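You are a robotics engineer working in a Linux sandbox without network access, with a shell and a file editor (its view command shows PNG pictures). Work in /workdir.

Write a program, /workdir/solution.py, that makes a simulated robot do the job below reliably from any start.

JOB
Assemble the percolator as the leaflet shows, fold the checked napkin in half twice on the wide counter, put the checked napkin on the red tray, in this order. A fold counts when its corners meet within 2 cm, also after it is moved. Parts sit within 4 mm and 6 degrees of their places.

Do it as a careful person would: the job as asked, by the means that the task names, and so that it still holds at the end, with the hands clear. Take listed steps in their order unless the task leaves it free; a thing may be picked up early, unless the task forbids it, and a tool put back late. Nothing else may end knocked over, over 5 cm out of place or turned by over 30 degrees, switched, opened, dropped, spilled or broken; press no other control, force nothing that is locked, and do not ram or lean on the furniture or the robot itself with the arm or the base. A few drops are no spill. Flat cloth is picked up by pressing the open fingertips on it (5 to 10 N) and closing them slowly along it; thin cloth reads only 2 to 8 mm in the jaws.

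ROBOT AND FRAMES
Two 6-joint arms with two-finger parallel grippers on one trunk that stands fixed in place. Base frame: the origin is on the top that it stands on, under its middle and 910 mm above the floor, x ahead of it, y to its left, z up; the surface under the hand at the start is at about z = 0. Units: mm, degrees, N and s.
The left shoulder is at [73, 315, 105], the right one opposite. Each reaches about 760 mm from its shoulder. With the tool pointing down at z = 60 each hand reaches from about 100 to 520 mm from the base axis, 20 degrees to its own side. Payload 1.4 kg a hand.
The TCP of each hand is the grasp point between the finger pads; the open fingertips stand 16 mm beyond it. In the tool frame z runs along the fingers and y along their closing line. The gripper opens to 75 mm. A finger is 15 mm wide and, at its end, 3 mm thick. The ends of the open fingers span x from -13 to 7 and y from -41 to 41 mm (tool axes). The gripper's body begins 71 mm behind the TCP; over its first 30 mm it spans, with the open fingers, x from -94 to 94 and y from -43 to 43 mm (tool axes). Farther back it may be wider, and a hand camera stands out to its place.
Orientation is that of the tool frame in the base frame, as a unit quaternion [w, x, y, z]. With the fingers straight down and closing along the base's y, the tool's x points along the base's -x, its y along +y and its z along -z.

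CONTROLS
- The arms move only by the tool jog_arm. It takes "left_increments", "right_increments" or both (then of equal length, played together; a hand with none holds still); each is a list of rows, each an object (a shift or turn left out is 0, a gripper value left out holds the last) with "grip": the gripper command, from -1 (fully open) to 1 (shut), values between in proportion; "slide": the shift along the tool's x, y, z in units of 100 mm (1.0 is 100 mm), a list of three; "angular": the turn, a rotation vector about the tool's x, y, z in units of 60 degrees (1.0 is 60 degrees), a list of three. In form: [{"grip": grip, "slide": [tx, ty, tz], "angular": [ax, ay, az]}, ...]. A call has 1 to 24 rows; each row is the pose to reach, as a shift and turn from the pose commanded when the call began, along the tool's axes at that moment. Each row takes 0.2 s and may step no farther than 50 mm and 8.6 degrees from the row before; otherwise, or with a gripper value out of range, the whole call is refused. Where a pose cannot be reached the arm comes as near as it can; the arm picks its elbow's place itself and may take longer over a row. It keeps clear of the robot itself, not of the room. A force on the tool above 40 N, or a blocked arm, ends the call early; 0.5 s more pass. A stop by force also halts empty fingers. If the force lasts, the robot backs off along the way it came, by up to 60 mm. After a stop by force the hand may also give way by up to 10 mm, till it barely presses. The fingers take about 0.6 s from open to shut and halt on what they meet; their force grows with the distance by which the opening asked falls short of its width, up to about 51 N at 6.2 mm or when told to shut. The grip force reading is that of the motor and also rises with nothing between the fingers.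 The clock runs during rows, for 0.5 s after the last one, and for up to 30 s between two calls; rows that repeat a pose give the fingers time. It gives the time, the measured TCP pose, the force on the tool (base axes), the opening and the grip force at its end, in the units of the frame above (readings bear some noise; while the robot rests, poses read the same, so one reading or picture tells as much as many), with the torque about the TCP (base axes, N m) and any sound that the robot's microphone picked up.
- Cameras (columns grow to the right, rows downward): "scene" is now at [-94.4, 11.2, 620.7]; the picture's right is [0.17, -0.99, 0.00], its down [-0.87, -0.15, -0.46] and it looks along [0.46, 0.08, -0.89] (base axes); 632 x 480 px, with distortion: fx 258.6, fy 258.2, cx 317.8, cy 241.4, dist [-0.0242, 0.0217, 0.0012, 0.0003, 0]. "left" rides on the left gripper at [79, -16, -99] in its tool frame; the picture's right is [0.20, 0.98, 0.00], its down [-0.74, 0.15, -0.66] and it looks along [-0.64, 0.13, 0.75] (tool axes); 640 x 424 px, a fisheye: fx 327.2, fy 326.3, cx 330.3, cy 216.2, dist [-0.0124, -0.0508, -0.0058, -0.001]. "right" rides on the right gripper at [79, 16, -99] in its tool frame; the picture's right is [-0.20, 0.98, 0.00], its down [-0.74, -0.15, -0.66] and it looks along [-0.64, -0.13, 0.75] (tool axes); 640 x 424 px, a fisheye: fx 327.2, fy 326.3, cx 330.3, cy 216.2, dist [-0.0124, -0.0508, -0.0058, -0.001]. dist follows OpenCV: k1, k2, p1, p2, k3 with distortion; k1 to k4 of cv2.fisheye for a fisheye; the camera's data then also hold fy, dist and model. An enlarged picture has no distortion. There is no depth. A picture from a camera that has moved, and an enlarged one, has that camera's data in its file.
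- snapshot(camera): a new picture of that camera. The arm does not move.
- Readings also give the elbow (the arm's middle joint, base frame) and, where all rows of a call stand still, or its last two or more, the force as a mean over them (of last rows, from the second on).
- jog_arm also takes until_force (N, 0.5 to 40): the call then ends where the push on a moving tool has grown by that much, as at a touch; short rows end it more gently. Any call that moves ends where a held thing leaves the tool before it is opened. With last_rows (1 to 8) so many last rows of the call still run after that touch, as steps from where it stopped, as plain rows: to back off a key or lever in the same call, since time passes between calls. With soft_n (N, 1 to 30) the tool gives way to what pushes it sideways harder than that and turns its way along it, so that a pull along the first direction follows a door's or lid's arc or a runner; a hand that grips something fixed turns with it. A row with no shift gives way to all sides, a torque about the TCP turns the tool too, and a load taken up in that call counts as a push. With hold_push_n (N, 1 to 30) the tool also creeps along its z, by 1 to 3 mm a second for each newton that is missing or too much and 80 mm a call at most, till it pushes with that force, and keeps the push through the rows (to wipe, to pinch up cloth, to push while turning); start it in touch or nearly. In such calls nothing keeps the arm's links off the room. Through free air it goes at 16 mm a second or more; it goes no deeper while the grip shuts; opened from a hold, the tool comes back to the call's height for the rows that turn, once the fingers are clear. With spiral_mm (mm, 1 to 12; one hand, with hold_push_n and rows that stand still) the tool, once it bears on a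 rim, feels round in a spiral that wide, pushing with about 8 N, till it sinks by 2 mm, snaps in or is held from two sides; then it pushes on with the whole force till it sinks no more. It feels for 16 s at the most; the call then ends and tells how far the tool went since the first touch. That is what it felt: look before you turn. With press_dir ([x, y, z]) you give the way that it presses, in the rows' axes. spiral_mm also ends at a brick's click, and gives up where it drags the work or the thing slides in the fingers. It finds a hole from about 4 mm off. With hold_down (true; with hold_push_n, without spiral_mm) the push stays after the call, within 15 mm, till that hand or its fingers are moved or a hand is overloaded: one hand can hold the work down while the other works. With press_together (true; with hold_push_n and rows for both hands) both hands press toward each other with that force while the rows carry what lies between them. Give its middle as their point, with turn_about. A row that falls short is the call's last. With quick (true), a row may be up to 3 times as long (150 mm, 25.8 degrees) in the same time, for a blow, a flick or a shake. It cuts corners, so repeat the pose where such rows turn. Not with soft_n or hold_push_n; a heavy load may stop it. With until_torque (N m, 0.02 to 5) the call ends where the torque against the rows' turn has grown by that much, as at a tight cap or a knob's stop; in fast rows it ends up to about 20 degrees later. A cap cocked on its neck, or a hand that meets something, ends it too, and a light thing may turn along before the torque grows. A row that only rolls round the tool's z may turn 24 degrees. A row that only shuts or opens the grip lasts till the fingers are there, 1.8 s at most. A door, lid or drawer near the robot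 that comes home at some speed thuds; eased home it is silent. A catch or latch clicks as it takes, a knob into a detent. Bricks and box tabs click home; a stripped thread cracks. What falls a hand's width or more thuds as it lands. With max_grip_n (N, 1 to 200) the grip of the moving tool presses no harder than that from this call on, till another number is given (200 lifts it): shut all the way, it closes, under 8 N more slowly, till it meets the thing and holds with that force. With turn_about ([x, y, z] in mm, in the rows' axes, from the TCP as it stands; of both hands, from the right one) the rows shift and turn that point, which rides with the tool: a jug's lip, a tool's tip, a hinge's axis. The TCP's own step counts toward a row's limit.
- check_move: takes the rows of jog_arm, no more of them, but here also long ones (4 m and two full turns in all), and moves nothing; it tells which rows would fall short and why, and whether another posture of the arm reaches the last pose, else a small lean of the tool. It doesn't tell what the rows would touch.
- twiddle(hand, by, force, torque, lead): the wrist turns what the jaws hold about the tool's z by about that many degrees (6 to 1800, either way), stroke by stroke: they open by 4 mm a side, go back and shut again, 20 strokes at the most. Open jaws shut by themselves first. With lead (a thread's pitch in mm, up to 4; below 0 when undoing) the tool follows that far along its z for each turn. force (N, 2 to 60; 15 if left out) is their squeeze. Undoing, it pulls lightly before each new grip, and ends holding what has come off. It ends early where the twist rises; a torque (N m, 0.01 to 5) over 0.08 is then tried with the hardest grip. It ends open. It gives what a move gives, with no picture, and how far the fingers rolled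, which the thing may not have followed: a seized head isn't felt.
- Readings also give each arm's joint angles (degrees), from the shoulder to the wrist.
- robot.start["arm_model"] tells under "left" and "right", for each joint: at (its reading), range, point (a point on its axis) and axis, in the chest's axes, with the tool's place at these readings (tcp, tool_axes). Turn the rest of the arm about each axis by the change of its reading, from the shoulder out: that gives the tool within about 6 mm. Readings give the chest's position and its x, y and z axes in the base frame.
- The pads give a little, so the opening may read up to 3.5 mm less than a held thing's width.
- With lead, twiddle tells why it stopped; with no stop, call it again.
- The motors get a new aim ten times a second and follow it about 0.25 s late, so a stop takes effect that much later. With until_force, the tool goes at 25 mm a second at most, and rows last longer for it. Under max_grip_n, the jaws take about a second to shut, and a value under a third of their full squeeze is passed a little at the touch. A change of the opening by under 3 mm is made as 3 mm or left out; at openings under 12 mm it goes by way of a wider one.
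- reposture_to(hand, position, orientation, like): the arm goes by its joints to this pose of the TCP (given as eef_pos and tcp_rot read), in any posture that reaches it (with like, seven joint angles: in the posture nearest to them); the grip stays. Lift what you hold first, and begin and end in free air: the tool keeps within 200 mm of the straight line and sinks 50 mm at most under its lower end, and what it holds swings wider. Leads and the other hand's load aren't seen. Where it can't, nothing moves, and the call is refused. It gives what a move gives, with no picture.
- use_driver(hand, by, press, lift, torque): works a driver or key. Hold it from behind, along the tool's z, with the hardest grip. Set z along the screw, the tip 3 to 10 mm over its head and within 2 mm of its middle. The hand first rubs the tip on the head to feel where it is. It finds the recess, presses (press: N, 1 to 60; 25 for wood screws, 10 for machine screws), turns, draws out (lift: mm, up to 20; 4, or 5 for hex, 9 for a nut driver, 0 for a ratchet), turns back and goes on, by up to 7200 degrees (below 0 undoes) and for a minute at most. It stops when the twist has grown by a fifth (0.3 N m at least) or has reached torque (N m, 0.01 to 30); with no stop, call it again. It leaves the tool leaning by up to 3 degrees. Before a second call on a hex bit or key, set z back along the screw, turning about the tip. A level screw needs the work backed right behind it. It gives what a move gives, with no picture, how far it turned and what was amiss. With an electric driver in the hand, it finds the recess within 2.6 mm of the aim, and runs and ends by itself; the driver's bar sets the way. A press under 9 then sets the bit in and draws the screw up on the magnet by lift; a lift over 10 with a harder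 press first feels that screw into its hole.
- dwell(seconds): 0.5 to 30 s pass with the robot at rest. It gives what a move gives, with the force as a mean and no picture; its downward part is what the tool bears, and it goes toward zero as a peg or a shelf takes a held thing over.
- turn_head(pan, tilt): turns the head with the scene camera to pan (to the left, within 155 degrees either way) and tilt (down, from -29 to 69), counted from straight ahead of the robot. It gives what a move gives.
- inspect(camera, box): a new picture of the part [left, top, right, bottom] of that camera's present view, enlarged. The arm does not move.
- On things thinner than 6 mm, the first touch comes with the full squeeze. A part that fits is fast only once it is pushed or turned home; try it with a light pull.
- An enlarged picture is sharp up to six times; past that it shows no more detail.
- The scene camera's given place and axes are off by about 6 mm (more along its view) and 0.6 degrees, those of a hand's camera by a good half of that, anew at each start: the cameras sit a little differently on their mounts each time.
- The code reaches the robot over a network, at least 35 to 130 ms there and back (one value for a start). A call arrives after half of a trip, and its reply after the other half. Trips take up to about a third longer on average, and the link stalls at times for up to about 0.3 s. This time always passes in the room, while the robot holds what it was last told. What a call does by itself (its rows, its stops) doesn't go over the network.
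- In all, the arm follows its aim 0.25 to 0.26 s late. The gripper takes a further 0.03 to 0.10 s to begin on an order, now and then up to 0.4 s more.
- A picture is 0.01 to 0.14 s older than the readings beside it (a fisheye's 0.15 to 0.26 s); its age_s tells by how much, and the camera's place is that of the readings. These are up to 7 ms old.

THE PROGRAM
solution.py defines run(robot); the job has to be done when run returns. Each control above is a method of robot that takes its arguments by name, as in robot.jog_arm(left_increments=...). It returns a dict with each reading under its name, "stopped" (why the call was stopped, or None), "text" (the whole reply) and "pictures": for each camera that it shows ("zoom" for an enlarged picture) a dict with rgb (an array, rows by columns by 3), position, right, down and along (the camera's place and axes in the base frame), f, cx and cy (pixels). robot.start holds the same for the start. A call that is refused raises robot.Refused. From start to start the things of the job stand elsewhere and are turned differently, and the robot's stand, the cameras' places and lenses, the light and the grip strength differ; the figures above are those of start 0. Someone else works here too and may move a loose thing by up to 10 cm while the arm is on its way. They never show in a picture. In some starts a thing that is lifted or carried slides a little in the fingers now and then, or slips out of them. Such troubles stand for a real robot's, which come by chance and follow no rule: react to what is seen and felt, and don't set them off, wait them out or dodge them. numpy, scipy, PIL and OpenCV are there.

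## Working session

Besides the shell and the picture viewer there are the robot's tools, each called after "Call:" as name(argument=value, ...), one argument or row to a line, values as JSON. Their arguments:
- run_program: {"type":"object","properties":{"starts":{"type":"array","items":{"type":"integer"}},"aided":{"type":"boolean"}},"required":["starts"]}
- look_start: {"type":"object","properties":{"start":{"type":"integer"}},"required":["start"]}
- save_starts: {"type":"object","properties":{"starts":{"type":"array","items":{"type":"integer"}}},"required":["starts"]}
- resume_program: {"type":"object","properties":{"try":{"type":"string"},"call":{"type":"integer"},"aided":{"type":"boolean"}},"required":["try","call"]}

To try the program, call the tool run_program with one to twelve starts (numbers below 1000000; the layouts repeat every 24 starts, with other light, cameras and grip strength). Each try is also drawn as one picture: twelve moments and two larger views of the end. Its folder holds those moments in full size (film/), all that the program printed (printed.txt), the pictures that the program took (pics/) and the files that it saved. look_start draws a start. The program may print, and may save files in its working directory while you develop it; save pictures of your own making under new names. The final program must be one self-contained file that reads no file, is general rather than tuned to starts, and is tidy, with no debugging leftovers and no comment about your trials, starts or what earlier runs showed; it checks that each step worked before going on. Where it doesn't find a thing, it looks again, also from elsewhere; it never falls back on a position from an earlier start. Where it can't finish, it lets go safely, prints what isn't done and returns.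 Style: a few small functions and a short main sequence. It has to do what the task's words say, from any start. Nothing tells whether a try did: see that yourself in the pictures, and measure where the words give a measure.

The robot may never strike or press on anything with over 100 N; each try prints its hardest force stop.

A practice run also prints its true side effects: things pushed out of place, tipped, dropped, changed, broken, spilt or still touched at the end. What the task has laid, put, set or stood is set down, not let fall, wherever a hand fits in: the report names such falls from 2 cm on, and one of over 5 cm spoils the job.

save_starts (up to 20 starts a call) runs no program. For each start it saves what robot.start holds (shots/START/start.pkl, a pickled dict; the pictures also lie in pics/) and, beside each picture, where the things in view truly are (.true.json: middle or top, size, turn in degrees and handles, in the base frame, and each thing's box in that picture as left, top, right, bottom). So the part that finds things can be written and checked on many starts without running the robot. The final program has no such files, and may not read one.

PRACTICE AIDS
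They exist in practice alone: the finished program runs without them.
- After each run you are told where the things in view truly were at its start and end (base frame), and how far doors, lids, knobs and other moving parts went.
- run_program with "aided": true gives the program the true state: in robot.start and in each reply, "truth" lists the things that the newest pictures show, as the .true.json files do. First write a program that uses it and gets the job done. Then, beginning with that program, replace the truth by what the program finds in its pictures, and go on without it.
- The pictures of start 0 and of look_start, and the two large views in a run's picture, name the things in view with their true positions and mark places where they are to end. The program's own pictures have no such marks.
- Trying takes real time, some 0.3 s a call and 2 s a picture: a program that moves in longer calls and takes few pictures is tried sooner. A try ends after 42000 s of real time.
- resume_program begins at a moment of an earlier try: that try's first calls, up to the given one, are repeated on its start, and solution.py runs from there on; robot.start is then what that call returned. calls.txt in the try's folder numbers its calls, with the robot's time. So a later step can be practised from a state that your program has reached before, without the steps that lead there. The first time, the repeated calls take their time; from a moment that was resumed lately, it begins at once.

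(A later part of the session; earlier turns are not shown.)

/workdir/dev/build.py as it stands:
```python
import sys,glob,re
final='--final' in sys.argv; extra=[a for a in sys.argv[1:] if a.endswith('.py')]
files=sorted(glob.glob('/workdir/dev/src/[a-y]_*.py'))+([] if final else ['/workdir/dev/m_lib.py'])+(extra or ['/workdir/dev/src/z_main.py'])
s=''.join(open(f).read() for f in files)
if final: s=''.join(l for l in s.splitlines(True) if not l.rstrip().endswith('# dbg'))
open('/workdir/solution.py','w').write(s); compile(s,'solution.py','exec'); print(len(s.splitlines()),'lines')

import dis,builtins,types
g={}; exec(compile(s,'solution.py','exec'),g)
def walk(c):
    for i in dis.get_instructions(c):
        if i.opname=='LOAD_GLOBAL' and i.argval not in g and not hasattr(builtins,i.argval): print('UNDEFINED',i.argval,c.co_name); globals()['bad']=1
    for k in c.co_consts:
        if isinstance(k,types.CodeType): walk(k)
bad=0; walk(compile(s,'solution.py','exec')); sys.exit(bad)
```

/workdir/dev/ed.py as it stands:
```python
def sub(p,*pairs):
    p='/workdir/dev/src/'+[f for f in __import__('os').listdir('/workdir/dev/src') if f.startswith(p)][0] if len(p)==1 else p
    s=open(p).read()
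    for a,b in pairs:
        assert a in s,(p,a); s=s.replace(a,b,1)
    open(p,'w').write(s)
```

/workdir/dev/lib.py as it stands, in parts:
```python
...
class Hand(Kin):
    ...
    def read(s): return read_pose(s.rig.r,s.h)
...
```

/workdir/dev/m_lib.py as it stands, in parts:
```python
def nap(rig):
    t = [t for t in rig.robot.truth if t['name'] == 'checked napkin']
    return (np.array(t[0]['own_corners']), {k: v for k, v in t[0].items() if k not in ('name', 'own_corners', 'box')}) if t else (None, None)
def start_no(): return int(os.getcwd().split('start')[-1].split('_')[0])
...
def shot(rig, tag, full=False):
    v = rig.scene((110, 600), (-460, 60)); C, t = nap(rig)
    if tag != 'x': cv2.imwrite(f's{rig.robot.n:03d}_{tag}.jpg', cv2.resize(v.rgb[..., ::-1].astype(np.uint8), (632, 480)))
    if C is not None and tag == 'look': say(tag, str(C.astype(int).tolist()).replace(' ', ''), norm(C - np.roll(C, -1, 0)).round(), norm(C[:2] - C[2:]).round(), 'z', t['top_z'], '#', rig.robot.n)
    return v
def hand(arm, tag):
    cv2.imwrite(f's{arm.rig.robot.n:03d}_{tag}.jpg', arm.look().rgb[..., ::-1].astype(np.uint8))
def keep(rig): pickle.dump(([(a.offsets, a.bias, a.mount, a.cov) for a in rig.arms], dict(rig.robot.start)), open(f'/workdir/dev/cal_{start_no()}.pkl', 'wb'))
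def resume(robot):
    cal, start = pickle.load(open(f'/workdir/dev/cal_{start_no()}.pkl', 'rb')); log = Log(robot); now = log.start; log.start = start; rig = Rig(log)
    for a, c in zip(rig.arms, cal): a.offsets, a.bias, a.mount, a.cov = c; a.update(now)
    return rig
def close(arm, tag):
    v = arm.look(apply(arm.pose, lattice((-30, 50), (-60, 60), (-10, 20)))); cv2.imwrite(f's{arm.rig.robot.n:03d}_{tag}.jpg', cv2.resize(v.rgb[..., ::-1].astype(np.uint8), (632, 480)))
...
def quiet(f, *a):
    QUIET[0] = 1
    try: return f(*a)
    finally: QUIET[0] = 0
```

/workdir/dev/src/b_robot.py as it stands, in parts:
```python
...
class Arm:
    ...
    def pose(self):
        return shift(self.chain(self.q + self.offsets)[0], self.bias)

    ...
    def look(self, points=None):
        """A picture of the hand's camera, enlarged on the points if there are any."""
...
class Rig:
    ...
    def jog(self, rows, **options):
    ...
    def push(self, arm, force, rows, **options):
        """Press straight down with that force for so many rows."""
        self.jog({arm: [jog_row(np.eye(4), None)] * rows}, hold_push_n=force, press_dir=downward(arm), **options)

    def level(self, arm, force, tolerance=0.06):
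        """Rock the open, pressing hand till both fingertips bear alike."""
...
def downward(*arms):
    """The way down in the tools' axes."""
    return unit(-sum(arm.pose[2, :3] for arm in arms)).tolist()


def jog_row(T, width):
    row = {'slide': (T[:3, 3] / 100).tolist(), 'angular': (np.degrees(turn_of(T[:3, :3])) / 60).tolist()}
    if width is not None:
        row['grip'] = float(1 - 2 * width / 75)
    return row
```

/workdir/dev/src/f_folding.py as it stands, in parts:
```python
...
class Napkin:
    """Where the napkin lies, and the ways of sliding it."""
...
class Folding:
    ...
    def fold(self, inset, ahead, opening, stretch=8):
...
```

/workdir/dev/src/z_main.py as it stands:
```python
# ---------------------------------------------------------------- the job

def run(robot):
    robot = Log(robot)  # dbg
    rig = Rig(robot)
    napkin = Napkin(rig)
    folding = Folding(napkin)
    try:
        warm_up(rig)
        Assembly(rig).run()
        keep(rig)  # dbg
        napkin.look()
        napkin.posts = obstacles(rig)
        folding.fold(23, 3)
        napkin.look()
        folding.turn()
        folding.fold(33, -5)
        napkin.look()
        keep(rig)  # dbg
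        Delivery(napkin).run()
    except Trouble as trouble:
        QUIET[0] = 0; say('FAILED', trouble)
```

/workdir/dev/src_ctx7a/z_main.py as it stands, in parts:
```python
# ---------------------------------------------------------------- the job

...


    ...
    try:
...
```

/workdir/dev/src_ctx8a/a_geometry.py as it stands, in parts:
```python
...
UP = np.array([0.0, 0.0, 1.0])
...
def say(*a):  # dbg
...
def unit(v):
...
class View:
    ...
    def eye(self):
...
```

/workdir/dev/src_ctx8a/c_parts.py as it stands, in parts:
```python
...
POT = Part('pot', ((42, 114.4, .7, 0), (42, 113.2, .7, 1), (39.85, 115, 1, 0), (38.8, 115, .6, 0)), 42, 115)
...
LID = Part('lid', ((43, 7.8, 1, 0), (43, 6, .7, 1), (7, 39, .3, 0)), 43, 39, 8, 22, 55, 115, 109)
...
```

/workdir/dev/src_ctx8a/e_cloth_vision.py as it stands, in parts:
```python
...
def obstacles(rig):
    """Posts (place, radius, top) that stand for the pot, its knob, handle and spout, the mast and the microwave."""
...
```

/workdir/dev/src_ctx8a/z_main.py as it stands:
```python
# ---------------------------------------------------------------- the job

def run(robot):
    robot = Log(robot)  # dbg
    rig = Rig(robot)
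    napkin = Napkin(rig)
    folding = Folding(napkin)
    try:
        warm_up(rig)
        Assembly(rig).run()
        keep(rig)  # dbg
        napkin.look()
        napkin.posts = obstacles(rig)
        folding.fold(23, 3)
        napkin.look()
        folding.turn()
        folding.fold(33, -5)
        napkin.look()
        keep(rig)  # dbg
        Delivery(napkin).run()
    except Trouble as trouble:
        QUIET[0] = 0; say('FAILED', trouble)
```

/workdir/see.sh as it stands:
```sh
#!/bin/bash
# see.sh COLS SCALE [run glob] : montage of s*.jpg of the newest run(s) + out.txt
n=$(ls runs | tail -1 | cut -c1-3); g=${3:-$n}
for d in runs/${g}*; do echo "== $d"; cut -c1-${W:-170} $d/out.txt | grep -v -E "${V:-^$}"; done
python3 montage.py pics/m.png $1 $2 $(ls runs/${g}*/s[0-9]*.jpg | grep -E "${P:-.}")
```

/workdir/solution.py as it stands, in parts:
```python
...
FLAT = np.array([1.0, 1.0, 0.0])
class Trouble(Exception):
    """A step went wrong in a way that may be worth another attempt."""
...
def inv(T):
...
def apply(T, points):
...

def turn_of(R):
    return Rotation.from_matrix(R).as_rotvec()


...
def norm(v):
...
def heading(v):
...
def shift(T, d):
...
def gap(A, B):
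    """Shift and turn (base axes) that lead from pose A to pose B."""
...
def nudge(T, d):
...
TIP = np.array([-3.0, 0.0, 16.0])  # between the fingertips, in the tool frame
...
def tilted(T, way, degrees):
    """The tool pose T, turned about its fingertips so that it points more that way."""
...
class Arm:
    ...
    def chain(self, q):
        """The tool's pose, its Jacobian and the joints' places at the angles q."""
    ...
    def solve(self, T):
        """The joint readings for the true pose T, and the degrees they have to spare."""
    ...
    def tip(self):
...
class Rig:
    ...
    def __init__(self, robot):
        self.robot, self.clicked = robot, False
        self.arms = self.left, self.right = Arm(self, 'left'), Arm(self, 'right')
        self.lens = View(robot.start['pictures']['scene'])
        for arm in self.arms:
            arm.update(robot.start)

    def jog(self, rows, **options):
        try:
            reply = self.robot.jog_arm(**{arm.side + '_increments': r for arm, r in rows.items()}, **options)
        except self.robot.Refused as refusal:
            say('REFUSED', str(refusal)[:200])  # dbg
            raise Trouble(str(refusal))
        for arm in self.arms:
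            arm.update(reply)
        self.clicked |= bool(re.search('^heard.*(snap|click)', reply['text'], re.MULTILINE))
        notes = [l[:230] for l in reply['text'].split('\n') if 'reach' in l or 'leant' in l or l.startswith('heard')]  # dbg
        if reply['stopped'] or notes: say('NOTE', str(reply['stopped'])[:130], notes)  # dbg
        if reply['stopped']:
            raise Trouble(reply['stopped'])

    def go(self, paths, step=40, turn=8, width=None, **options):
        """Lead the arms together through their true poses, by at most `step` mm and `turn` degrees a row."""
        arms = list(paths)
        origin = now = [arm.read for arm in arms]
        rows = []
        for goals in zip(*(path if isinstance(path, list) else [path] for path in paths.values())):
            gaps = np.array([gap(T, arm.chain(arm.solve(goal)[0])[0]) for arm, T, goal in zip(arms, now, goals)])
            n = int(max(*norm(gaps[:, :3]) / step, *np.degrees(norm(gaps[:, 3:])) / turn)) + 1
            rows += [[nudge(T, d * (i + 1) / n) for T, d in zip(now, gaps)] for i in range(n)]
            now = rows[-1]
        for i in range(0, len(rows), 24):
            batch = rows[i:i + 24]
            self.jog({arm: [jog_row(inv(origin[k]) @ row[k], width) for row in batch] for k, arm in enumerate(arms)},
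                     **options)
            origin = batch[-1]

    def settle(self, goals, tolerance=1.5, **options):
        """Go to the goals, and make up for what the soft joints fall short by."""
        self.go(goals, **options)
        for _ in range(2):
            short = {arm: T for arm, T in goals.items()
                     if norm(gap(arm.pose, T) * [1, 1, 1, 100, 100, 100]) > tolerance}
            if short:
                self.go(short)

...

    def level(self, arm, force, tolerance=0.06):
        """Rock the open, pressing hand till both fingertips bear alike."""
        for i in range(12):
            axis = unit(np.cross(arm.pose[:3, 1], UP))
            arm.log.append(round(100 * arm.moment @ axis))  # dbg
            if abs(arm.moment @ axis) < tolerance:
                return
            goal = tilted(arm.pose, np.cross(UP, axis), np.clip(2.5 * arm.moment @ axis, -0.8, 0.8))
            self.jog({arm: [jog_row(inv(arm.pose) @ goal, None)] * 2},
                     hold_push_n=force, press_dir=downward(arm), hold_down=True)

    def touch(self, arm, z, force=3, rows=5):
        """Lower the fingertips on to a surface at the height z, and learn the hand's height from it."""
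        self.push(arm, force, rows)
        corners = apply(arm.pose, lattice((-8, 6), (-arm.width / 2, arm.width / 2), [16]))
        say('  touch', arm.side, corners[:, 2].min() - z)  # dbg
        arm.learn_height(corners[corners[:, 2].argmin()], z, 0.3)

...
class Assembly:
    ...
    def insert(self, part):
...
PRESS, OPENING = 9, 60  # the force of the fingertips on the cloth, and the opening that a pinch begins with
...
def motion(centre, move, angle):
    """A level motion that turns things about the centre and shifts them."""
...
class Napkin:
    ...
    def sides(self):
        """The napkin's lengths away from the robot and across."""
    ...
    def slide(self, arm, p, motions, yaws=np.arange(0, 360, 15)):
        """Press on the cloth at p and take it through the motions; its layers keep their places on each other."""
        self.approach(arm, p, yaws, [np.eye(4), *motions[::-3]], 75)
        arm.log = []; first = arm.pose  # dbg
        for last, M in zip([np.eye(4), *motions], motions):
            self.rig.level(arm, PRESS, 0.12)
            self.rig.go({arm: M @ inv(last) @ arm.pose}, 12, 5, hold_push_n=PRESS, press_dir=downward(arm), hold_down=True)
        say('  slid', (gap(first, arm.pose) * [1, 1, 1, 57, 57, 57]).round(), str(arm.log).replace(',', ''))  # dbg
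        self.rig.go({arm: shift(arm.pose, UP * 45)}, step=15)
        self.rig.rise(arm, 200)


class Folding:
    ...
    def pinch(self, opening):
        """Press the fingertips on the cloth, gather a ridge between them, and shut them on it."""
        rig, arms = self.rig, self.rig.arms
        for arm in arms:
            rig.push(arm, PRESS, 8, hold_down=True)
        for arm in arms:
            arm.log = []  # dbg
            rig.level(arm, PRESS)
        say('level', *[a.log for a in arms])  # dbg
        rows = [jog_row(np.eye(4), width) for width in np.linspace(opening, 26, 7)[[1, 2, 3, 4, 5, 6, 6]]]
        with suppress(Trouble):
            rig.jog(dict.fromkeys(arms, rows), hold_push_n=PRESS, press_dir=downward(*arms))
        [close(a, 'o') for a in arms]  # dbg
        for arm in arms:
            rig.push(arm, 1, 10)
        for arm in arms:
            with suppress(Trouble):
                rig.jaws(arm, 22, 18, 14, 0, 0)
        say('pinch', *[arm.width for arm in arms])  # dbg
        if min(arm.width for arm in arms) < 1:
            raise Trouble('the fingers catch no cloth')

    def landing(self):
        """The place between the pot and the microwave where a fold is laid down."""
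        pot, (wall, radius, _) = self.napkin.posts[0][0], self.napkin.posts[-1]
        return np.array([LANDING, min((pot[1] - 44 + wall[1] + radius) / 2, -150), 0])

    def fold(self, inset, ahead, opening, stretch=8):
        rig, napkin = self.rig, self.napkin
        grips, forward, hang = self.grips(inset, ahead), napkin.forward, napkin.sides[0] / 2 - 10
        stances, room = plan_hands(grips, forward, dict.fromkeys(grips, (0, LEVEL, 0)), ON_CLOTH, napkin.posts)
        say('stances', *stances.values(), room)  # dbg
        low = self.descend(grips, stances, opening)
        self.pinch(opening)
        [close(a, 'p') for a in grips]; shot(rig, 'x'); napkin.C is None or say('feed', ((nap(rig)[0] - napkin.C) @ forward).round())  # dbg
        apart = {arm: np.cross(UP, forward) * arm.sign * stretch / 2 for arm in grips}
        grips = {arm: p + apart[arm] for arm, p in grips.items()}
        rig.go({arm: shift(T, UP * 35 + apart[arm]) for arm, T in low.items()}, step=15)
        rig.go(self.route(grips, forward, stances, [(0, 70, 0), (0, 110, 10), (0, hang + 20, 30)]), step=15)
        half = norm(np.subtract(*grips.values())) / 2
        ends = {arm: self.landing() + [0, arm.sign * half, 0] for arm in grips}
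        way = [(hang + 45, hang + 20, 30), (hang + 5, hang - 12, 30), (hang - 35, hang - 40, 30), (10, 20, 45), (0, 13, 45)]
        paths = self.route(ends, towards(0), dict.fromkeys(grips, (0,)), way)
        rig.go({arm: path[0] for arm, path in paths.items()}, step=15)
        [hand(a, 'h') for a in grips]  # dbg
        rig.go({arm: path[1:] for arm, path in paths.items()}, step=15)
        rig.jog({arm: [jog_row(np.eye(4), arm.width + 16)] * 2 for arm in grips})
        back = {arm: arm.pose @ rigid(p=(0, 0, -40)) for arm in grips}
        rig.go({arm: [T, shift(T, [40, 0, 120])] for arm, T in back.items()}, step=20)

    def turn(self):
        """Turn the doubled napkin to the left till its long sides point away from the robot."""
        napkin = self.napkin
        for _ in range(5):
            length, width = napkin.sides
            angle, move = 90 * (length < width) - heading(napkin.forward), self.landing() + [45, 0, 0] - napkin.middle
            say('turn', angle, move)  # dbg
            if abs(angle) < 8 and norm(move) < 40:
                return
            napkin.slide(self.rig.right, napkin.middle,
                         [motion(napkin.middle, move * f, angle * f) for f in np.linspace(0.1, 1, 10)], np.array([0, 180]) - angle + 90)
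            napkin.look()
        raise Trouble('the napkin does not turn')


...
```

```bash
cd /workdir; V='^mount|approach' P='_[oph].jpg|s0[4-9]._look|s1.._look' W=200 ./see.sh 8 0.37
```

```text
== runs/055_start17
stances [ 0. -1. 0.] [-10. -1. 0.] 2.46
level [13, -12, -5] [-3]
pinch 2.00 2.00
feed [ 25. 26. -16. -22.]
look [ 346. -188.] 4 [164. 348.] gaps 7 2 [[1,-1],[-6,-4]] z 17 # 50
turn 85.83 [-26. -2.3 0. ]
slid [-11. -5. -2. 1. -0. 84.] [33 -11 -23 12 7 14 13 -1 -1 7 21 23 -14 -13 10 26 -3 -18 28 22 -17 -22 27 21 -40 14 3 -11]
look [ 330. -195.] -9 [343. 171.] gaps 7 3 [[2,2],[4,-5]] z 17 # 88
turn 8.79 [-10.2 4.9 0. ]
slid [ 0. 2. -1. -0. 1. 8.] [35 28 3 13 -8 -10 27 -7 -15 14 2 -6 18 -5 -6 22 -4 -16 26 20 -35 4]
look [ 328. -196.] -4 [343. 170.] gaps 7 2 [[1,2],[3,-6]] z 18 # 120
turn 4.08 [-8.4 5.2 0. ]
stances [25. -1. 0.] [25. -1. 0.] 40.43
level [-26, 2] [17, 3]
pinch 2.00 1.60
feed [ 32. -1. -10. 60.]
look [ 359. -217.] 9 [174. 207.] gaps 156 88 77 15 [[102,-118],[-13,-7]] z 35 # 152
== runs/055_start29
stances [ 5. -1. 0.] [-15. -1. 0.] 22.03
level [17, -14, -10, -7, -7, 11, 11, -11, -12, 11, 1] [11, 6, 12, -12, 2]
pinch 1.70 1.70
feed [ 27. 29. -15. -21.]
look [ 350. -195.] 4 [168. 344.] gaps 9 5 [[-2,-5],[-6,-7]] z 17 # 62
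turn 85.69 [-30.3 -5.7 0. ]
slid [-14. -5. -1. 0. -1. 85.] [21 -8 -19 20 10 9 -1 30 4 4 9 42 -4 16 15 -11 -2]
look [ 332. -202.] -8 [336. 169.] gaps 9 5 [[4,-2],[7,-5]] z 17 # 89
turn 7.71 [-11.7 1.4 0. ]
stances [25. -1. 0.] [30. -1. 0.] 28.37
level [-19, -16, -17, -9, -14, 0] [-1]
pinch 2.30 2.00
feed [ 21. -9. -11. 39.]
look [ 338. -227.] -3 [173. 169.] gaps 8 1 18 7 14 18 [[5,4],[2,-3],[5,3],[-12,-4]] z 25 # 126
== runs/055_start3
stances [ 0. -1. 0.] [ 0. -1. 0.] 22.89
level [17, -11, 6] [-21, 19, 18, -7, -2]
pinch 1.80 1.80
feed [ 26. 28. -15. -19.]
look [ 342. -178.] 3 [170. 340.] gaps 9 9 [[-7,-6],[-6,-6]] z 16 # 54
turn 87.09 [-21.8 -12.6 0. ]
slid [-12. -15. -1. 0. -0. 86.] [26 -21 -27 -3 -3 1 9 13 12 18 6 2 35 6 12 18 20 -26 16 19 -23 -27 41 -22 13 4]
look [ 328. -192.] -7 [334. 168.] gaps 9 8 [[5,-6],[7,-5]] z 17 # 90
turn 7.29 [-7.9 2.2 0. ]
stances [25. -1. 0.] [25. -1. 0.] 30.91
level [-20, -2] [-20, 2]
pinch 1.80 8.80
feed [ 23. 8. -11. 28.]
look [ 350. -226.] -14 [153. 198.] gaps 101 58 54 151 148 5 [[-14,-10],[58,-81],[-21,48],[-23,43]] z 41 # 122
== runs/055_start42
stances [10. -1. 0.] [-20. -1. 0.] 20.99
level [12, -12, -11, -4] [18, 2]
pinch 1.70 1.70
feed [ 27. 30. -13. -18.]
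look [ 350. -234.] 4 [161. 345.] gaps 10 7 [[1,-7],[2,-10]] z 17 # 52
turn 86.13 [-29.5 -3.9 0. ]
slid [-14. -6. -0. 0. -0. 85.] [25 -11 -17 22 4 3 -1 25 3 13 -6 9 28 8 25 -17 -16 29 -12 -10 48 -23 27 -28 25 -21 26 -29 27 -24 21 -9]
look [ 332. -246.] -8 [343. 168.] gaps 11 7 [[7,1],[11,3]] z 17 # 94
turn 7.50 [-12. 8.8 0. ]
stances [25. -1. 0.] [25. -1. 0.] 36.70
level [-21, -9, -14, -5] [-12, -9, 34, -8, 0]
pinch 1.90 1.70
feed [ 30. -7. -18. 82.]
look [ 366. -268.] -5 [176. 204.] gaps 132 136 54 187 150 83 [[-43,-38],[85,-71],[-5,93],[-37,16]] z 46 # 133
```

```bash
cd /workdir; python3 montage.py pics/m.png 5 0.55 $(for d in runs/055*; do ls $d/s[0-9]*.jpg | grep -E '_[op].jpg|look' | tail -6 | head -5; done)
```

```text
(no output)
```

View /workdir/pics/m.png

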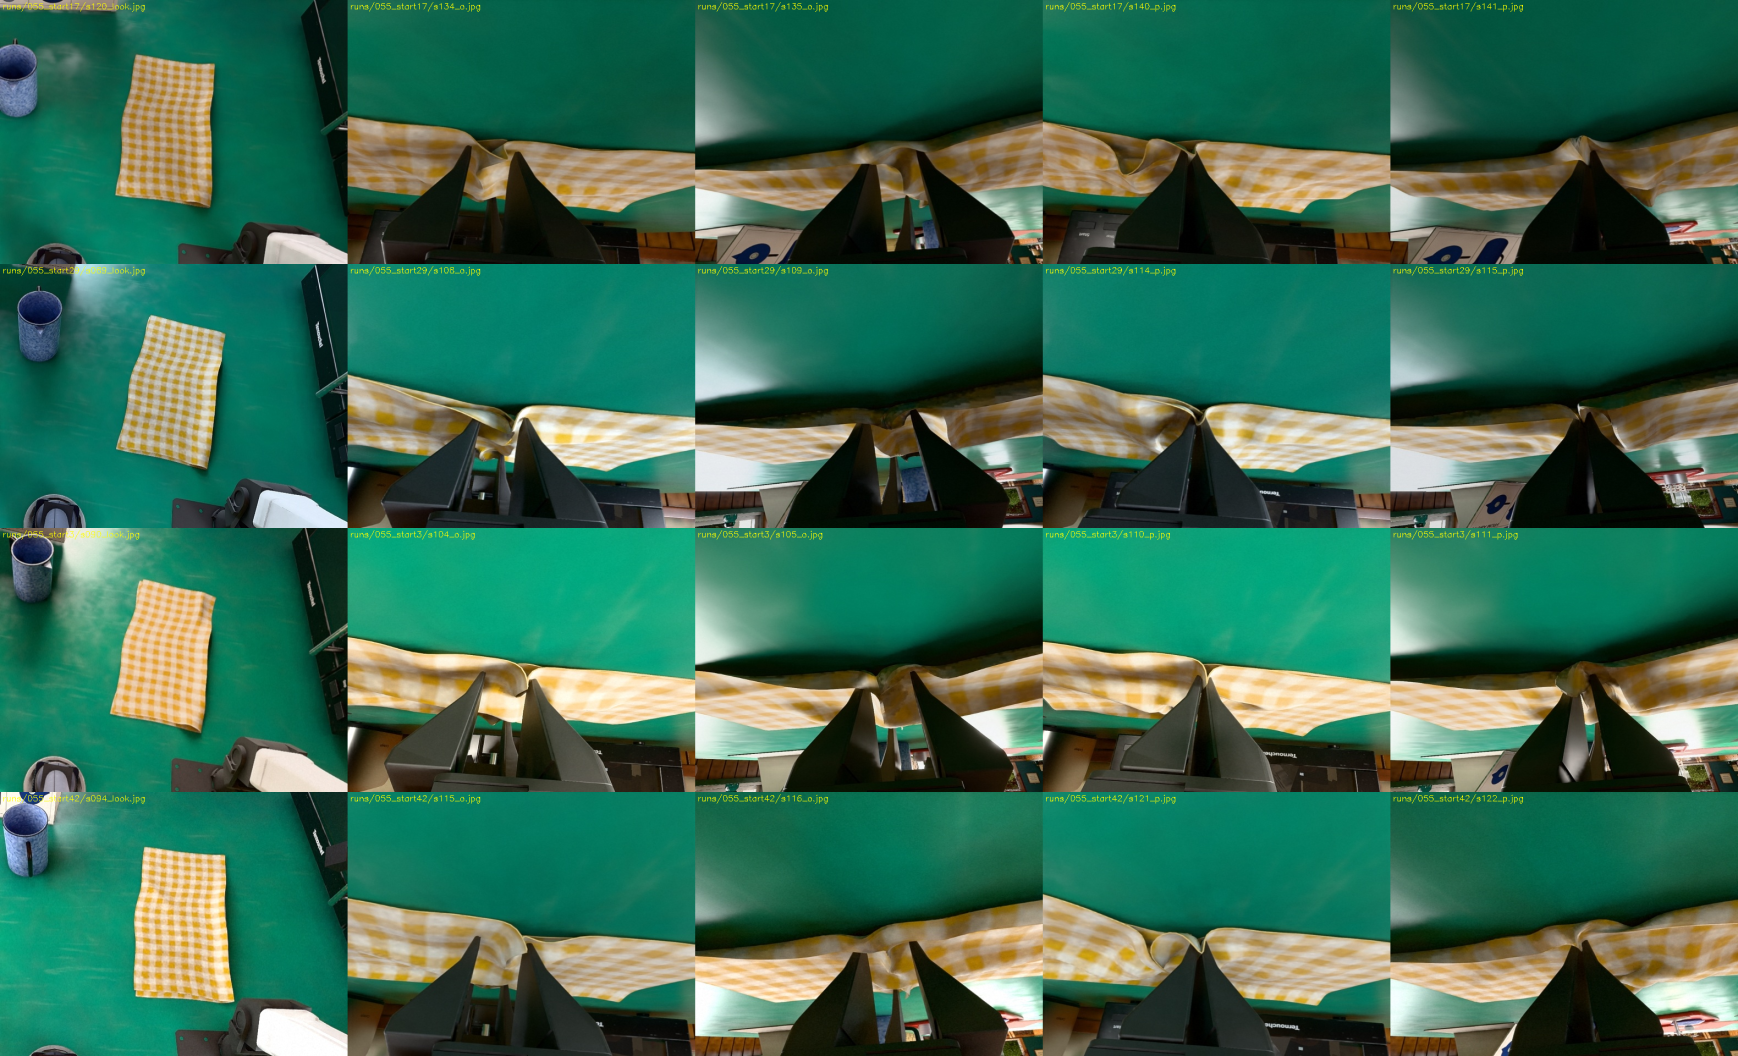

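```bash
cd /workdir
cat > dev/m_k6.py <<'E'
class Steps(Folding):
    def pinch(self, opening):
        rig, arms, N = self.rig, self.rig.arms, self.napkin; log = []
        def note():
            close(rig.left, 'o'); d = ((nap(rig)[0] - N.C) @ N.forward); log.append(f'{rig.left.width:.0f}:b{d[0]-d[1]:.0f},t{d[3]-d[2]:.0f},m{100*rig.left.moment @ unit(np.cross(rig.left.pose[:3, 1], UP)):.0f}')
        for arm in arms: rig.push(arm, FORCE, 8, hold_down=True)
        for arm in arms: rig.level(arm, FORCE)
        note()
        for w in range(opening - 9, 11, -9):
            with suppress(Trouble): rig.jog(dict.fromkeys(arms, [jog_row(np.eye(4), x) for x in (w + 6, w + 3, w, w)]), hold_push_n=FORCE, press_dir=downward(*arms), hold_down=True)
            note()
        with suppress(Trouble): rig.jog(dict.fromkeys(arms, [jog_row(np.eye(4), 0)] * 3), hold_push_n=FORCE, press_dir=downward(*arms))
        note(); say(*log); say('pinch', *[arm.width for arm in arms])
def run(robot):
    global FORCE, LID
    rig = resume(robot); napkin = Napkin(rig); quiet(napkin.look); LID = POT; napkin.posts = obstacles(rig)
    FORCE = {17: 9, 42: 5}[start_no()]
    try: Steps(napkin).fold(28, 0, 66); napkin.look()
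    except Trouble as t: say('FAILED', t)
E
python3 dev/build.py dev/m_k6.py
```

```text
1373 lines
UNDEFINED FORCE pinch
UNDEFINED FORCE pinch
UNDEFINED FORCE pinch
UNDEFINED FORCE pinch
```

Call:
resume_program(
  try="055_start17",
  call=120,
  aided=true,
)

```text
start 17: the program ran to its end; ended at 217 s after 54 calls; force stops 0; side effects: none; picture: runs/056_start17/film.png
truly, at the start (base frame, mm): percolator middle [354.0, 130.0, 58.0], turned -171.0 degrees; pump stem middle [406.0, 272.0, 56.0], turned -91.0 degrees; coil spring middle [351.0, 337.0, 12.0], turned -91.0 degrees; coffee strainer middle [414.0, 398.0, 22.0], turned -91.0 degrees; spreader disc middle [282.0, 400.0, 10.0], turned -91.0 degrees; percolator lid middle [288.0, 276.0, 24.0], turned -91.0 degrees; checked napkin middle [415.0, -180.0, 0.0], its own corners [[209.0, -39.0, 1.0], [275.0, -375.0, 1.0], [612.0, -316.0, 1.0], [545.0, 21.0, 1.0]], 100% lying open; wide counter top [400.0, 70.0, 0.0], turned -90.0 degrees; red tray top [347.0, 333.0, 4.0], turned -91.0 degrees; red tray middle [347.0, 333.0, 6.0], turned -91.0 degrees; microwave door middle [481.0, -493.0, 144.0], turned to 0.0 degrees (shut 0.0, open 100.0); microwave time dial middle [236.0, -468.0, 149.0], turned to 0.0 degrees (shut 0.0, open 330.0); microwave stop button middle [258.0, -477.0, 47.0], slid to -0.0 (shut 0.0, open 2.0); microwave start button middle [214.0, -477.0, 47.0], slid to -0.0 (shut 0.0, open 2.0); percolator leaflet middle [708.0, 161.0, 133.0], turned -84.0 degrees; microwave turntable middle [472.0, -663.0, 49.0], turned to 0.0 degrees (shut 0.0, open 90.0)
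truly, at the end (base frame, mm): percolator middle [354.0, 130.0, 58.0], turned -171.0 degrees; pump stem middle [406.0, 272.0, 56.0], turned -91.0 degrees; coil spring middle [351.0, 337.0, 12.0], turned -91.0 degrees; coffee strainer middle [414.0, 398.0, 22.0], turned -91.0 degrees; spreader disc middle [282.0, 400.0, 10.0], turned -91.0 degrees; percolator lid middle [288.0, 276.0, 24.0], turned -91.0 degrees; checked napkin middle [306.0, -113.0, 7.0], its own corners [[375.0, -42.0, 1.0], [399.0, -42.0, 2.0], [393.0, -38.0, 4.0], [373.0, -43.0, 1.0]], 25% lying open; wide counter top [400.0, 70.0, 0.0], turned -90.0 degrees; red tray top [347.0, 333.0, 4.0], turned -91.0 degrees; microwave time dial middle [236.0, -468.0, 149.0], turned to 0.0 degrees (shut 0.0, open 330.0); microwave door middle [481.0, -493.0, 144.0], turned to 0.0 degrees (shut 0.0, open 100.0); red tray middle [347.0, 333.0, 6.0], turned -91.0 degrees; microwave stop button middle [258.0, -477.0, 47.0], slid to -0.0 (shut 0.0, open 2.0); microwave start button middle [214.0, -477.0, 47.0], slid to -0.0 (shut 0.0, open 2.0); glass dish middle [425.0, -678.0, 296.0], turned 180.0 degrees
truly, parts that move: microwave door turns from 0 (shut) to 100 (open) degrees: 0 at the start, 0 to 0 on the way, 0 at the end; microwave time dial turns from 0 (shut) to 330 (open) degrees: 0 at the start, 0 to 0 on the way, 0 at the end; microwave stop button slides from 0 (shut) to 2 (open) mm: -0 at the start, -0 to -0 on the way, -0 at the end; microwave start button slides from 0 (shut) to 2 (open) mm: -0 at the start, -0 to -0 on the way, -0 at the end; microwave turntable turns from 0 (shut) to 90 (open) degrees: 0 at the start, 0 to 0 on the way, 0 at the end; toaster cancel button slides from 0 (shut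) to 2 (open) mm: -0 at the start, -0 to -0 on the way, -0 at the end; toaster browning dial turns from 0 (shut) to 250 (open) degrees: 100 at the start, 100 to 100 on the way, 100 at the end
```

Call:
resume_program(
  try="055_start42",
  call=94,
  aided=true,
)

```text
start 42: the program ran to its end; ended at 199 s after 55 calls; force stops 0; side effects: none; picture: runs/057_start42/film.png
truly, at the start (base frame, mm): percolator middle [439.0, 66.0, 58.0], turned 9.0 degrees; pump stem middle [260.0, 223.0, 56.0], turned -161.0 degrees; coil spring middle [303.0, 296.0, 12.0], turned -161.0 degrees; coffee strainer middle [381.0, 257.0, 22.0], turned -161.0 degrees; spreader disc middle [339.0, 382.0, 10.0], turned -161.0 degrees; percolator lid middle [224.0, 335.0, 24.0], turned -161.0 degrees; checked napkin middle [376.0, -256.0, 0.0], its own corners [[175.0, -107.0, 1.0], [229.0, -446.0, 1.0], [568.0, -398.0, 1.0], [513.0, -60.0, 1.0]], 100% lying open; wide counter top [400.0, 20.0, 0.0], turned -90.0 degrees; red tray top [297.0, 299.0, 4.0], turned -161.0 degrees; red tray middle [297.0, 299.0, 6.0], turned -161.0 degrees; microwave door middle [481.0, -543.0, 144.0], turned to 0.0 degrees (shut 0.0, open 100.0); microwave time dial middle [236.0, -518.0, 149.0], turned to 0.0 degrees (shut 0.0, open 330.0); microwave stop button middle [258.0, -527.0, 47.0], slid to -0.0 (shut 0.0, open 2.0); percolator leaflet middle [680.0, 210.0, 133.0], turned -99.0 degrees; microwave start button middle [214.0, -527.0, 47.0], slid to -0.0 (shut 0.0, open 2.0); splint basket middle [630.0, 630.0, 43.0], turned -180.0 degrees
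truly, at the end (base frame, mm): percolator middle [439.0, 66.0, 58.0], turned 9.0 degrees; pump stem middle [260.0, 223.0, 56.0], turned -161.0 degrees; coil spring middle [303.0, 296.0, 12.0], turned -161.0 degrees; coffee strainer middle [381.0, 257.0, 22.0], turned -161.0 degrees; spreader disc middle [339.0, 382.0, 10.0], turned -161.0 degrees; percolator lid middle [224.0, 335.0, 24.0], turned -161.0 degrees; checked napkin middle [336.0, -262.0, 7.0], its own corners [[431.0, -206.0, 1.0], [437.0, -227.0, 18.0], [419.0, -193.0, 2.0], [393.0, -149.0, 1.0]], 32% lying open; wide counter top [400.0, 20.0, 0.0], turned -90.0 degrees; red tray top [297.0, 299.0, 4.0], turned -161.0 degrees; microwave time dial middle [236.0, -518.0, 149.0], turned to 0.0 degrees (shut 0.0, open 330.0); red tray middle [297.0, 299.0, 6.0], turned -161.0 degrees; microwave door middle [481.0, -543.0, 144.0], turned to 0.0 degrees (shut 0.0, open 100.0); microwave stop button middle [258.0, -527.0, 47.0], slid to -0.0 (shut 0.0, open 2.0); microwave start button middle [214.0, -527.0, 47.0], slid to -0.0 (shut 0.0, open 2.0)
truly, parts that move: microwave door turns from 0 (shut) to 100 (open) degrees: 0 at the start, 0 to 0 on the way, 0 at the end; microwave time dial turns from 0 (shut) to 330 (open) degrees: 0 at the start, 0 to 0 on the way, 0 at the end; microwave stop button slides from 0 (shut) to 2 (open) mm: -0 at the start, -0 to -0 on the way, -0 at the end; microwave start button slides from 0 (shut) to 2 (open) mm: -0 at the start, -0 to -0 on the way, -0 at the end; microwave turntable turns from 0 (shut) to 90 (open) degrees: 0 at the start, 0 to 0 on the way, 0 at the end; toaster cancel button slides from 0 (shut) to 2 (open) mm: -0 at the start, -0 to -0 on the way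, -0 at the end; toaster browning dial turns from 0 (shut) to 250 (open) degrees: 100 at the start, 100 to 100 on the way, 100 at the end; toaster lever slides from 0 (shut) to 76 (open) mm: -0 at the start, -0 to -0 on the way, -0 at the end
```

```bash
cd /workdir; V='^mount|approach' P='_[o].jpg' W=250 ./see.sh 8 0.37 '05[67]'
```

```text
== runs/056_start17
stances [25. -1. 0.] [25. -1. 0.] 37.54
NOTE stopped in row 1 (left hand): the held thing left the tool; the commanded pose is now the measured one []
66:b2,t2,m-21 55:b13,t13,m-17 48:b20,t21,m-20 39:b30,t30,m-17 30:b40,t40,m-21 20:b49,t51,m-15 17:b49,t52,m-3 3:b47,t58,m13
pinch 2.70 2.30
feed [ 27. -20. -21. 37.]
look [ 310. -120.] -9 [162. 167.] gaps 24 19 2 7 26 21 [[-10,-2],[14,1],[7,4],[-12,-4]] z 35 # 54
== runs/057_start42
stances [25. -1. 0.] [25. -1. 0.] 36.90
NOTE stopped in row 4 (right hand): the held thing left the tool; the commanded pose is now the measured one []
66:b0,t1,m-15 56:b8,t8,m-14 47:b17,t18,m-1 39:b26,t27,m-9 30:b36,t36,m-9 20:b43,t46,m3 14:b40,t46,m2 10:b39,t48,m-2
pinch 10.10 2.90
feed [ 29. -10. -15. 33.]
look [ 340. -255.] -6 [155. 201.] gaps 28 18 69 42 91 51 [[12,-11],[21,-31],[-1,1],[-32,41]] z 29 # 55
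```

```bash
cd /workdir; python3 montage.py pics/m.png 6 0.48 $(for d in runs/05[67]*; do ls $d/s[0-9]*.jpg | grep -E '_[oph].jpg|look' | tail -12; done)
```

```text
(no output)
```

View /workdir/pics/m.png

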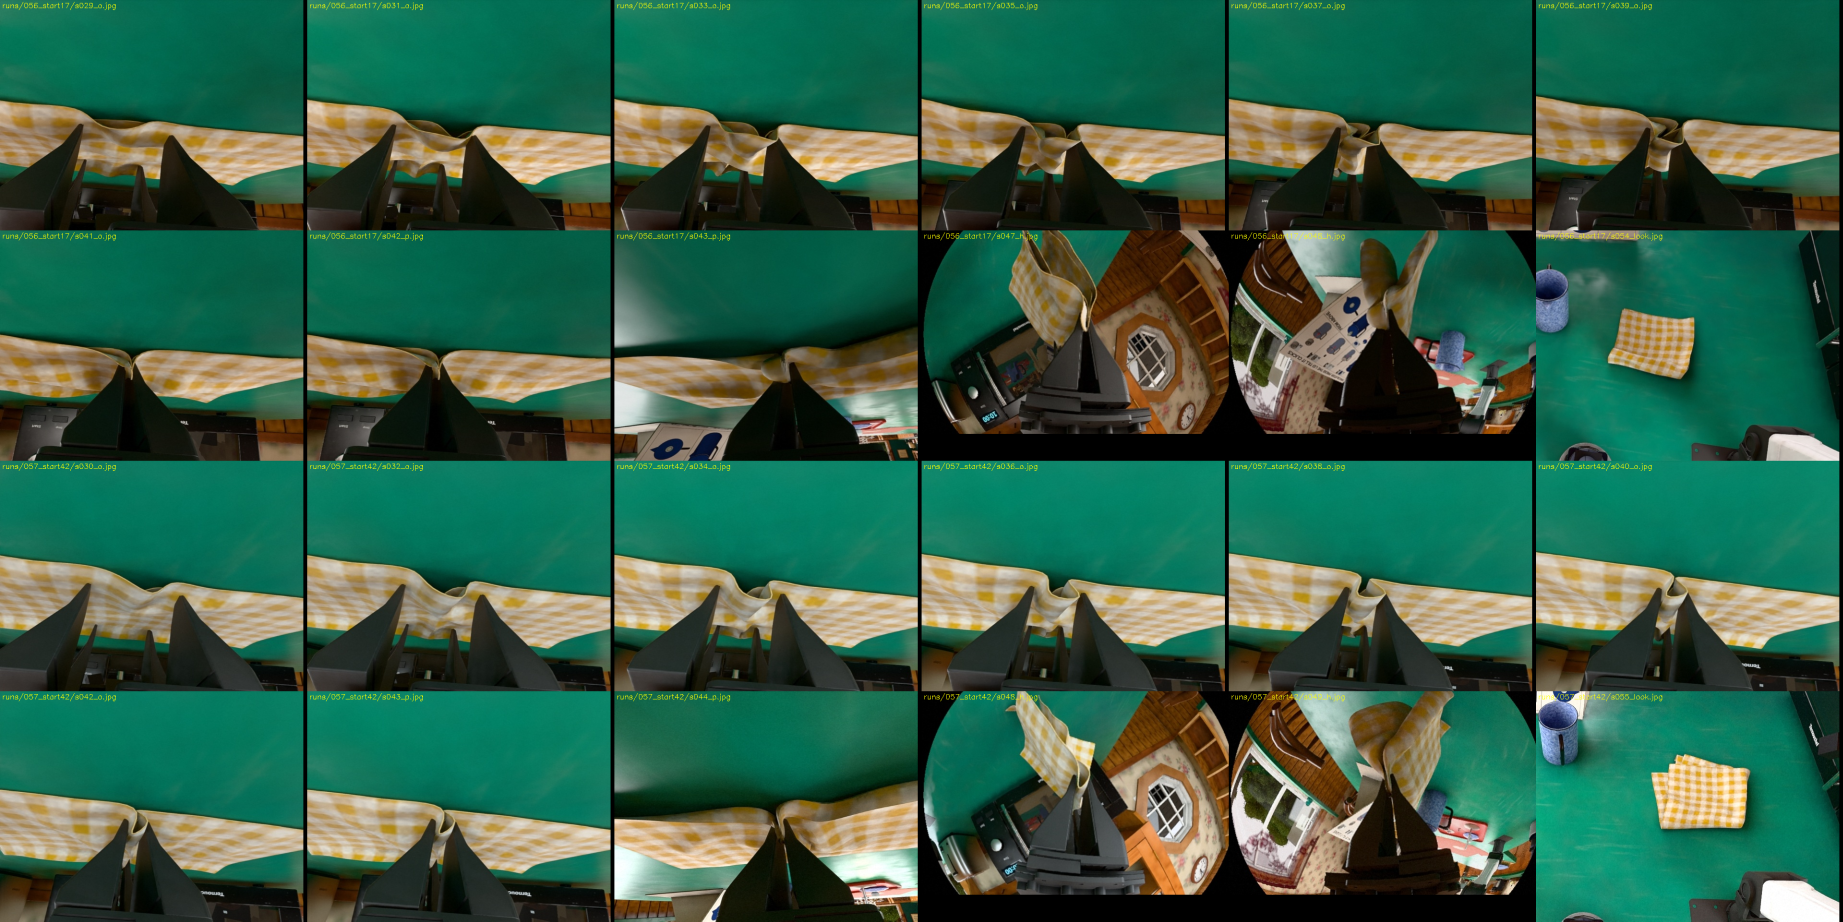

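```bash
cd /workdir; cat > /tmp/e.py <<'E'
import sys; sys.path.insert(0,'/workdir/dev')
from ed import sub
def between(k,a,b,new):
    import glob; f=glob.glob(f'/workdir/dev/src/{k}_*.py')[0]; s=open(f).read(); i=s.index(a); j=s.index(b,i); open(f,'w').write(s[:i]+new+s[j:])
between('b','    def level(self','    def touch(self','''    def level(self, arms, force):
        """Rock the open, pressing hands till the fingertips of each bear about alike."""
        for arm in list(arms) * 8:
            axis = unit(np.cross(arm.pose[:3, 1], UP))
            excess = arm.moment @ axis / max(force * arm.width / 2000, 0.2)
            if abs(excess) > 0.4:
                arm.log.append(round(100 * arm.moment @ axis))  # dbg
                goal = tilted(arm.pose, np.cross(UP, axis), np.clip(excess * abs(excess), -0.6, 0.6))
                self.jog({arm: [jog_row(inv(arm.pose) @ goal, None)] * 2},
                         hold_push_n=force, press_dir=downward(arm), hold_down=True)

''')
sub('b',("self.robot, self.clicked = robot, False","self.robot, self.clicked, self.on_cloth = robot, False, False"),
("""        if reply['stopped']:
            raise Trouble(reply['stopped'])
""","""        if reply['stopped'] and not (self.on_cloth and 'left the tool' in reply['stopped']):
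            raise Trouble(reply['stopped'])
        return not reply['stopped']
"""),
("    def jog(self, rows, **options):\n","    def jog(self, rows, **options):\n        \"\"\"Play the rows, and tell whether all of them ran. Cloth that springs off the pads merely ends the call.\"\"\"\n"))
between('b','        arms = list(paths)','    def settle','''        arms = list(paths)
        origin = now = [arm.read for arm in arms]
        rows, stages = [], list(zip(*(path if isinstance(path, list) else [path] for path in paths.values())))
        for goals in stages:
            gaps = np.array([gap(T, arm.chain(arm.solve(goal)[0])[0]) for arm, T, goal in zip(arms, now, goals)])
            n = int(max(*norm(gaps[:, :3]) / step, *np.degrees(norm(gaps[:, 3:])) / turn)) + 1
            rows += [[nudge(T, d * (i + 1) / n) for T, d in zip(now, gaps)] for i in range(n)]
            now = rows[-1]
        while rows:
            batch = {arm: [jog_row(inv(origin[k]) @ row[k], width) for row in rows[:24]] for k, arm in enumerate(arms)}
            if self.jog(batch, **options):
                origin, rows = rows[:24][-1], rows[24:]
            else:
                passed = np.argmin([norm(gap(arms[0].pose, goals[0])) for goals in stages])
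                return self.go(dict(zip(arms, map(list, zip(*stages[passed:])))), step, turn, width, **options)

''')
between('f','    def pinch(self','    def landing(self','''    def pinch(self, opening, press_till):
        """Press the fingertips on the cloth, gather a ridge between them, and shut them on it."""
        rig, arms = self.rig, self.rig.arms
        for arm in arms:
            arm.log = []  # dbg
            rig.push(arm, PRESS, 8, hold_down=True)
        for width in range(opening - 12, max(press_till, 12) - 1, -12):
            rig.level(arms, PRESS)
            for arm in arms: arm.log.append(0)  # dbg
            rig.jog(dict.fromkeys(arms, [jog_row(np.eye(4), width + more) for more in (8, 4, 0, 0)]),
                    hold_push_n=PRESS, press_dir=downward(*arms), hold_down=True)
        say('level', *[str(a.log).replace(',', '') for a in arms]); [close(a, 'o') for a in arms]  # dbg
        if press_till:
            for arm in arms:
                rig.push(arm, 1, 10)
        options = {} if press_till else dict(hold_push_n=PRESS, press_dir=downward(*arms))
        while not rig.jog(dict.fromkeys(arms, [jog_row(np.eye(4), 0)] * 3), **options):
            pass
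        say('pinch', *[arm.width for arm in arms])  # dbg
        if min(arm.width for arm in arms) < 1:
            raise Trouble('the fingers catch no cloth')

    def let_go(self):
        """Raise the upper fingers of the tilted hands off the crease, and draw the lower ones out from under it."""
        rig = self.rig
        opened = {arm: shift(arm.pose, 18 * arm.pose[:3, 1] * np.sign(arm.pose[2, 1])) for arm in rig.arms}
        rig.go(opened, step=8, width=38)
        rig.go({arm: [shift(T, d) for d in ([-25, 0, 10], [-35, 0, 30], [10, 0, 150])] for arm, T in opened.items()}, step=15)

''')
sub('f',("def fold(self, inset, ahead, opening, stretch=8):","def fold(self, inset, ahead, opening, press_till, stretch=8):"),
("self.pinch(opening)","self.pinch(opening, press_till)"),
("        [close(a, 'p') for a in grips]; shot(rig, 'x'); napkin.C is None or say('feed', ((nap(rig)[0] - napkin.C) @ forward).round())  # dbg\n",""),
("for arm, T in low.items()}, step=15)\n        rig.go(self.route","for arm, T in low.items()}, step=15)\n        tent(napkin)  # dbg\n        rig.go(self.route"),
("shift(T, UP * 35 + apart[arm])","shift(T, UP * 55 + apart[arm])"),
("        [hand(a, 'h') for a in grips]  # dbg\n",""),
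("angle, move = 90 * (length < width) - heading(napkin.forward)","angle, move = 96 * (length < width) - heading(napkin.forward)"),
("abs(angle) < 8 and","abs(angle) < 10 and"))
between('f',"        rig.jog({arm: [jog_row(np.eye(4), arm.width + 16)]","\n    def turn","        laid(napkin)  # dbg\n        self.let_go()\n")
between('f',"        arm.log = []; first = arm.pose","        say('  slid'",'''        arm.log = []  # dbg
        first = arm.pose
        for M in [*motions, motions[-1]]:
            self.rig.level([arm], PRESS)
            step = motion(arm.tip, (apply(M @ first, TIP) - arm.tip) * FLAT, np.degrees(gap(arm.pose, M @ first)[5]))
            self.rig.go({arm: step @ arm.pose}, 12, 5, hold_push_n=PRESS, press_dir=downward(arm), hold_down=True)
''')
sub('f',("(gap(first, arm.pose) * [1, 1, 1, 57, 57, 57]).round(), str(arm.log).replace(',', ''))","(gap(first, arm.pose) * [1, 1, 1, 57, 57, 57])[[0, 1, 5]].round(), len(arm.log))"))
sub('z',("folding.fold(23, 3)","rig.on_cloth = True\n        folding.fold(16, 0, 50, 26)"),("folding.fold(33, -5)","keep(rig)  # dbg\n        folding.fold(28, 0, 66, 0)"))
E
python3 /tmp/e.py; sed -n '1,3p' /tmp/e.py >/dev/null; cat >> dev/ed.py <<'E'

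def between(k,a,b,new):
    import glob; f=glob.glob(f'/workdir/dev/src/{k}_*.py')[0]; s=open(f).read(); i=s.index(a); j=s.index(b,i) if b else len(s); open(f,'w').write(s[:i]+new+s[j:])
E
cat >> dev/m_lib.py <<'E'
def tent(N):
    rig = N.rig; [hand(a, 't') for a in rig.arms]; C = nap(rig)[0]
    if C is None or N.C is None: return
    second = N.sides[1] < 250; pairs = [(rig.left, 0, 1), (rig.left, 3, 2)] if second else [(rig.right, 1, 2), (rig.left, 0, 3)]
    say('tent', *[f'{norm(C[j] - a.tip):.0f}-{norm(C[i] - a.tip):.0f}' for a, i, j in pairs], 'z', *[round(a.tip[2]) for a in rig.arms], '#', rig.robot.n)
def laid(N):
    rig = N.rig; close(rig.left, 'q'); C = nap(rig)[0]
    if C is not None: say('laid', str((C[[1, 2]] - C[[0, 3]] if N.sides[1] < 250 else C[[2, 3]] - C[[1, 0]])[:, :2].round().astype(int).tolist()).replace(' ', ''))
E
python3 dev/build.py; grep -n "class Log" -A22 solution.py | head -40
```

```text
1397 lines
870:class Log:  # dbg
871-    def __init__(s, robot): s.r, s.start, s.Refused, s.truth, s.n, s.t = robot, robot.start, robot.Refused, robot.start.get('truth', []), 0, 0  # dbg
872-    def __getattr__(s, n):  # dbg
873-        def g(**kw):  # dbg
874-            r = getattr(s.r, n)(**kw); s.n += 1; s.t = r.get('t', s.t)  # dbg
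875-            if r.get('pictures'): s.truth = TRUTH[0] = r.get('truth', [])  # dbg
876-            return r  # dbg
877-        return g  # dbg
878-# ---------------------------------------------------------------- seeing the napkin
879-
880-Layers = namedtuple('Layers', 'grid cloth counter checks')
881-
882-
883-def disk(radius):
884-    return cv2.getStructuringElement(cv2.MORPH_ELLIPSE, (2 * round(radius) + 1,) * 2)
885-
886-
887-def layers(view, grid):
888-    """On a level grid: where the checked cloth shows, where the green counter does, and the checks' contrast."""
889-    res = grid[1, 0, 0] - grid[0, 0, 0]
890-    image = view.top_down(grid)
891-    seen = np.isfinite(image).all(-1)
892-    r, g, b = np.moveaxis(np.nan_to_num(image) + 4, -1, 0)
```

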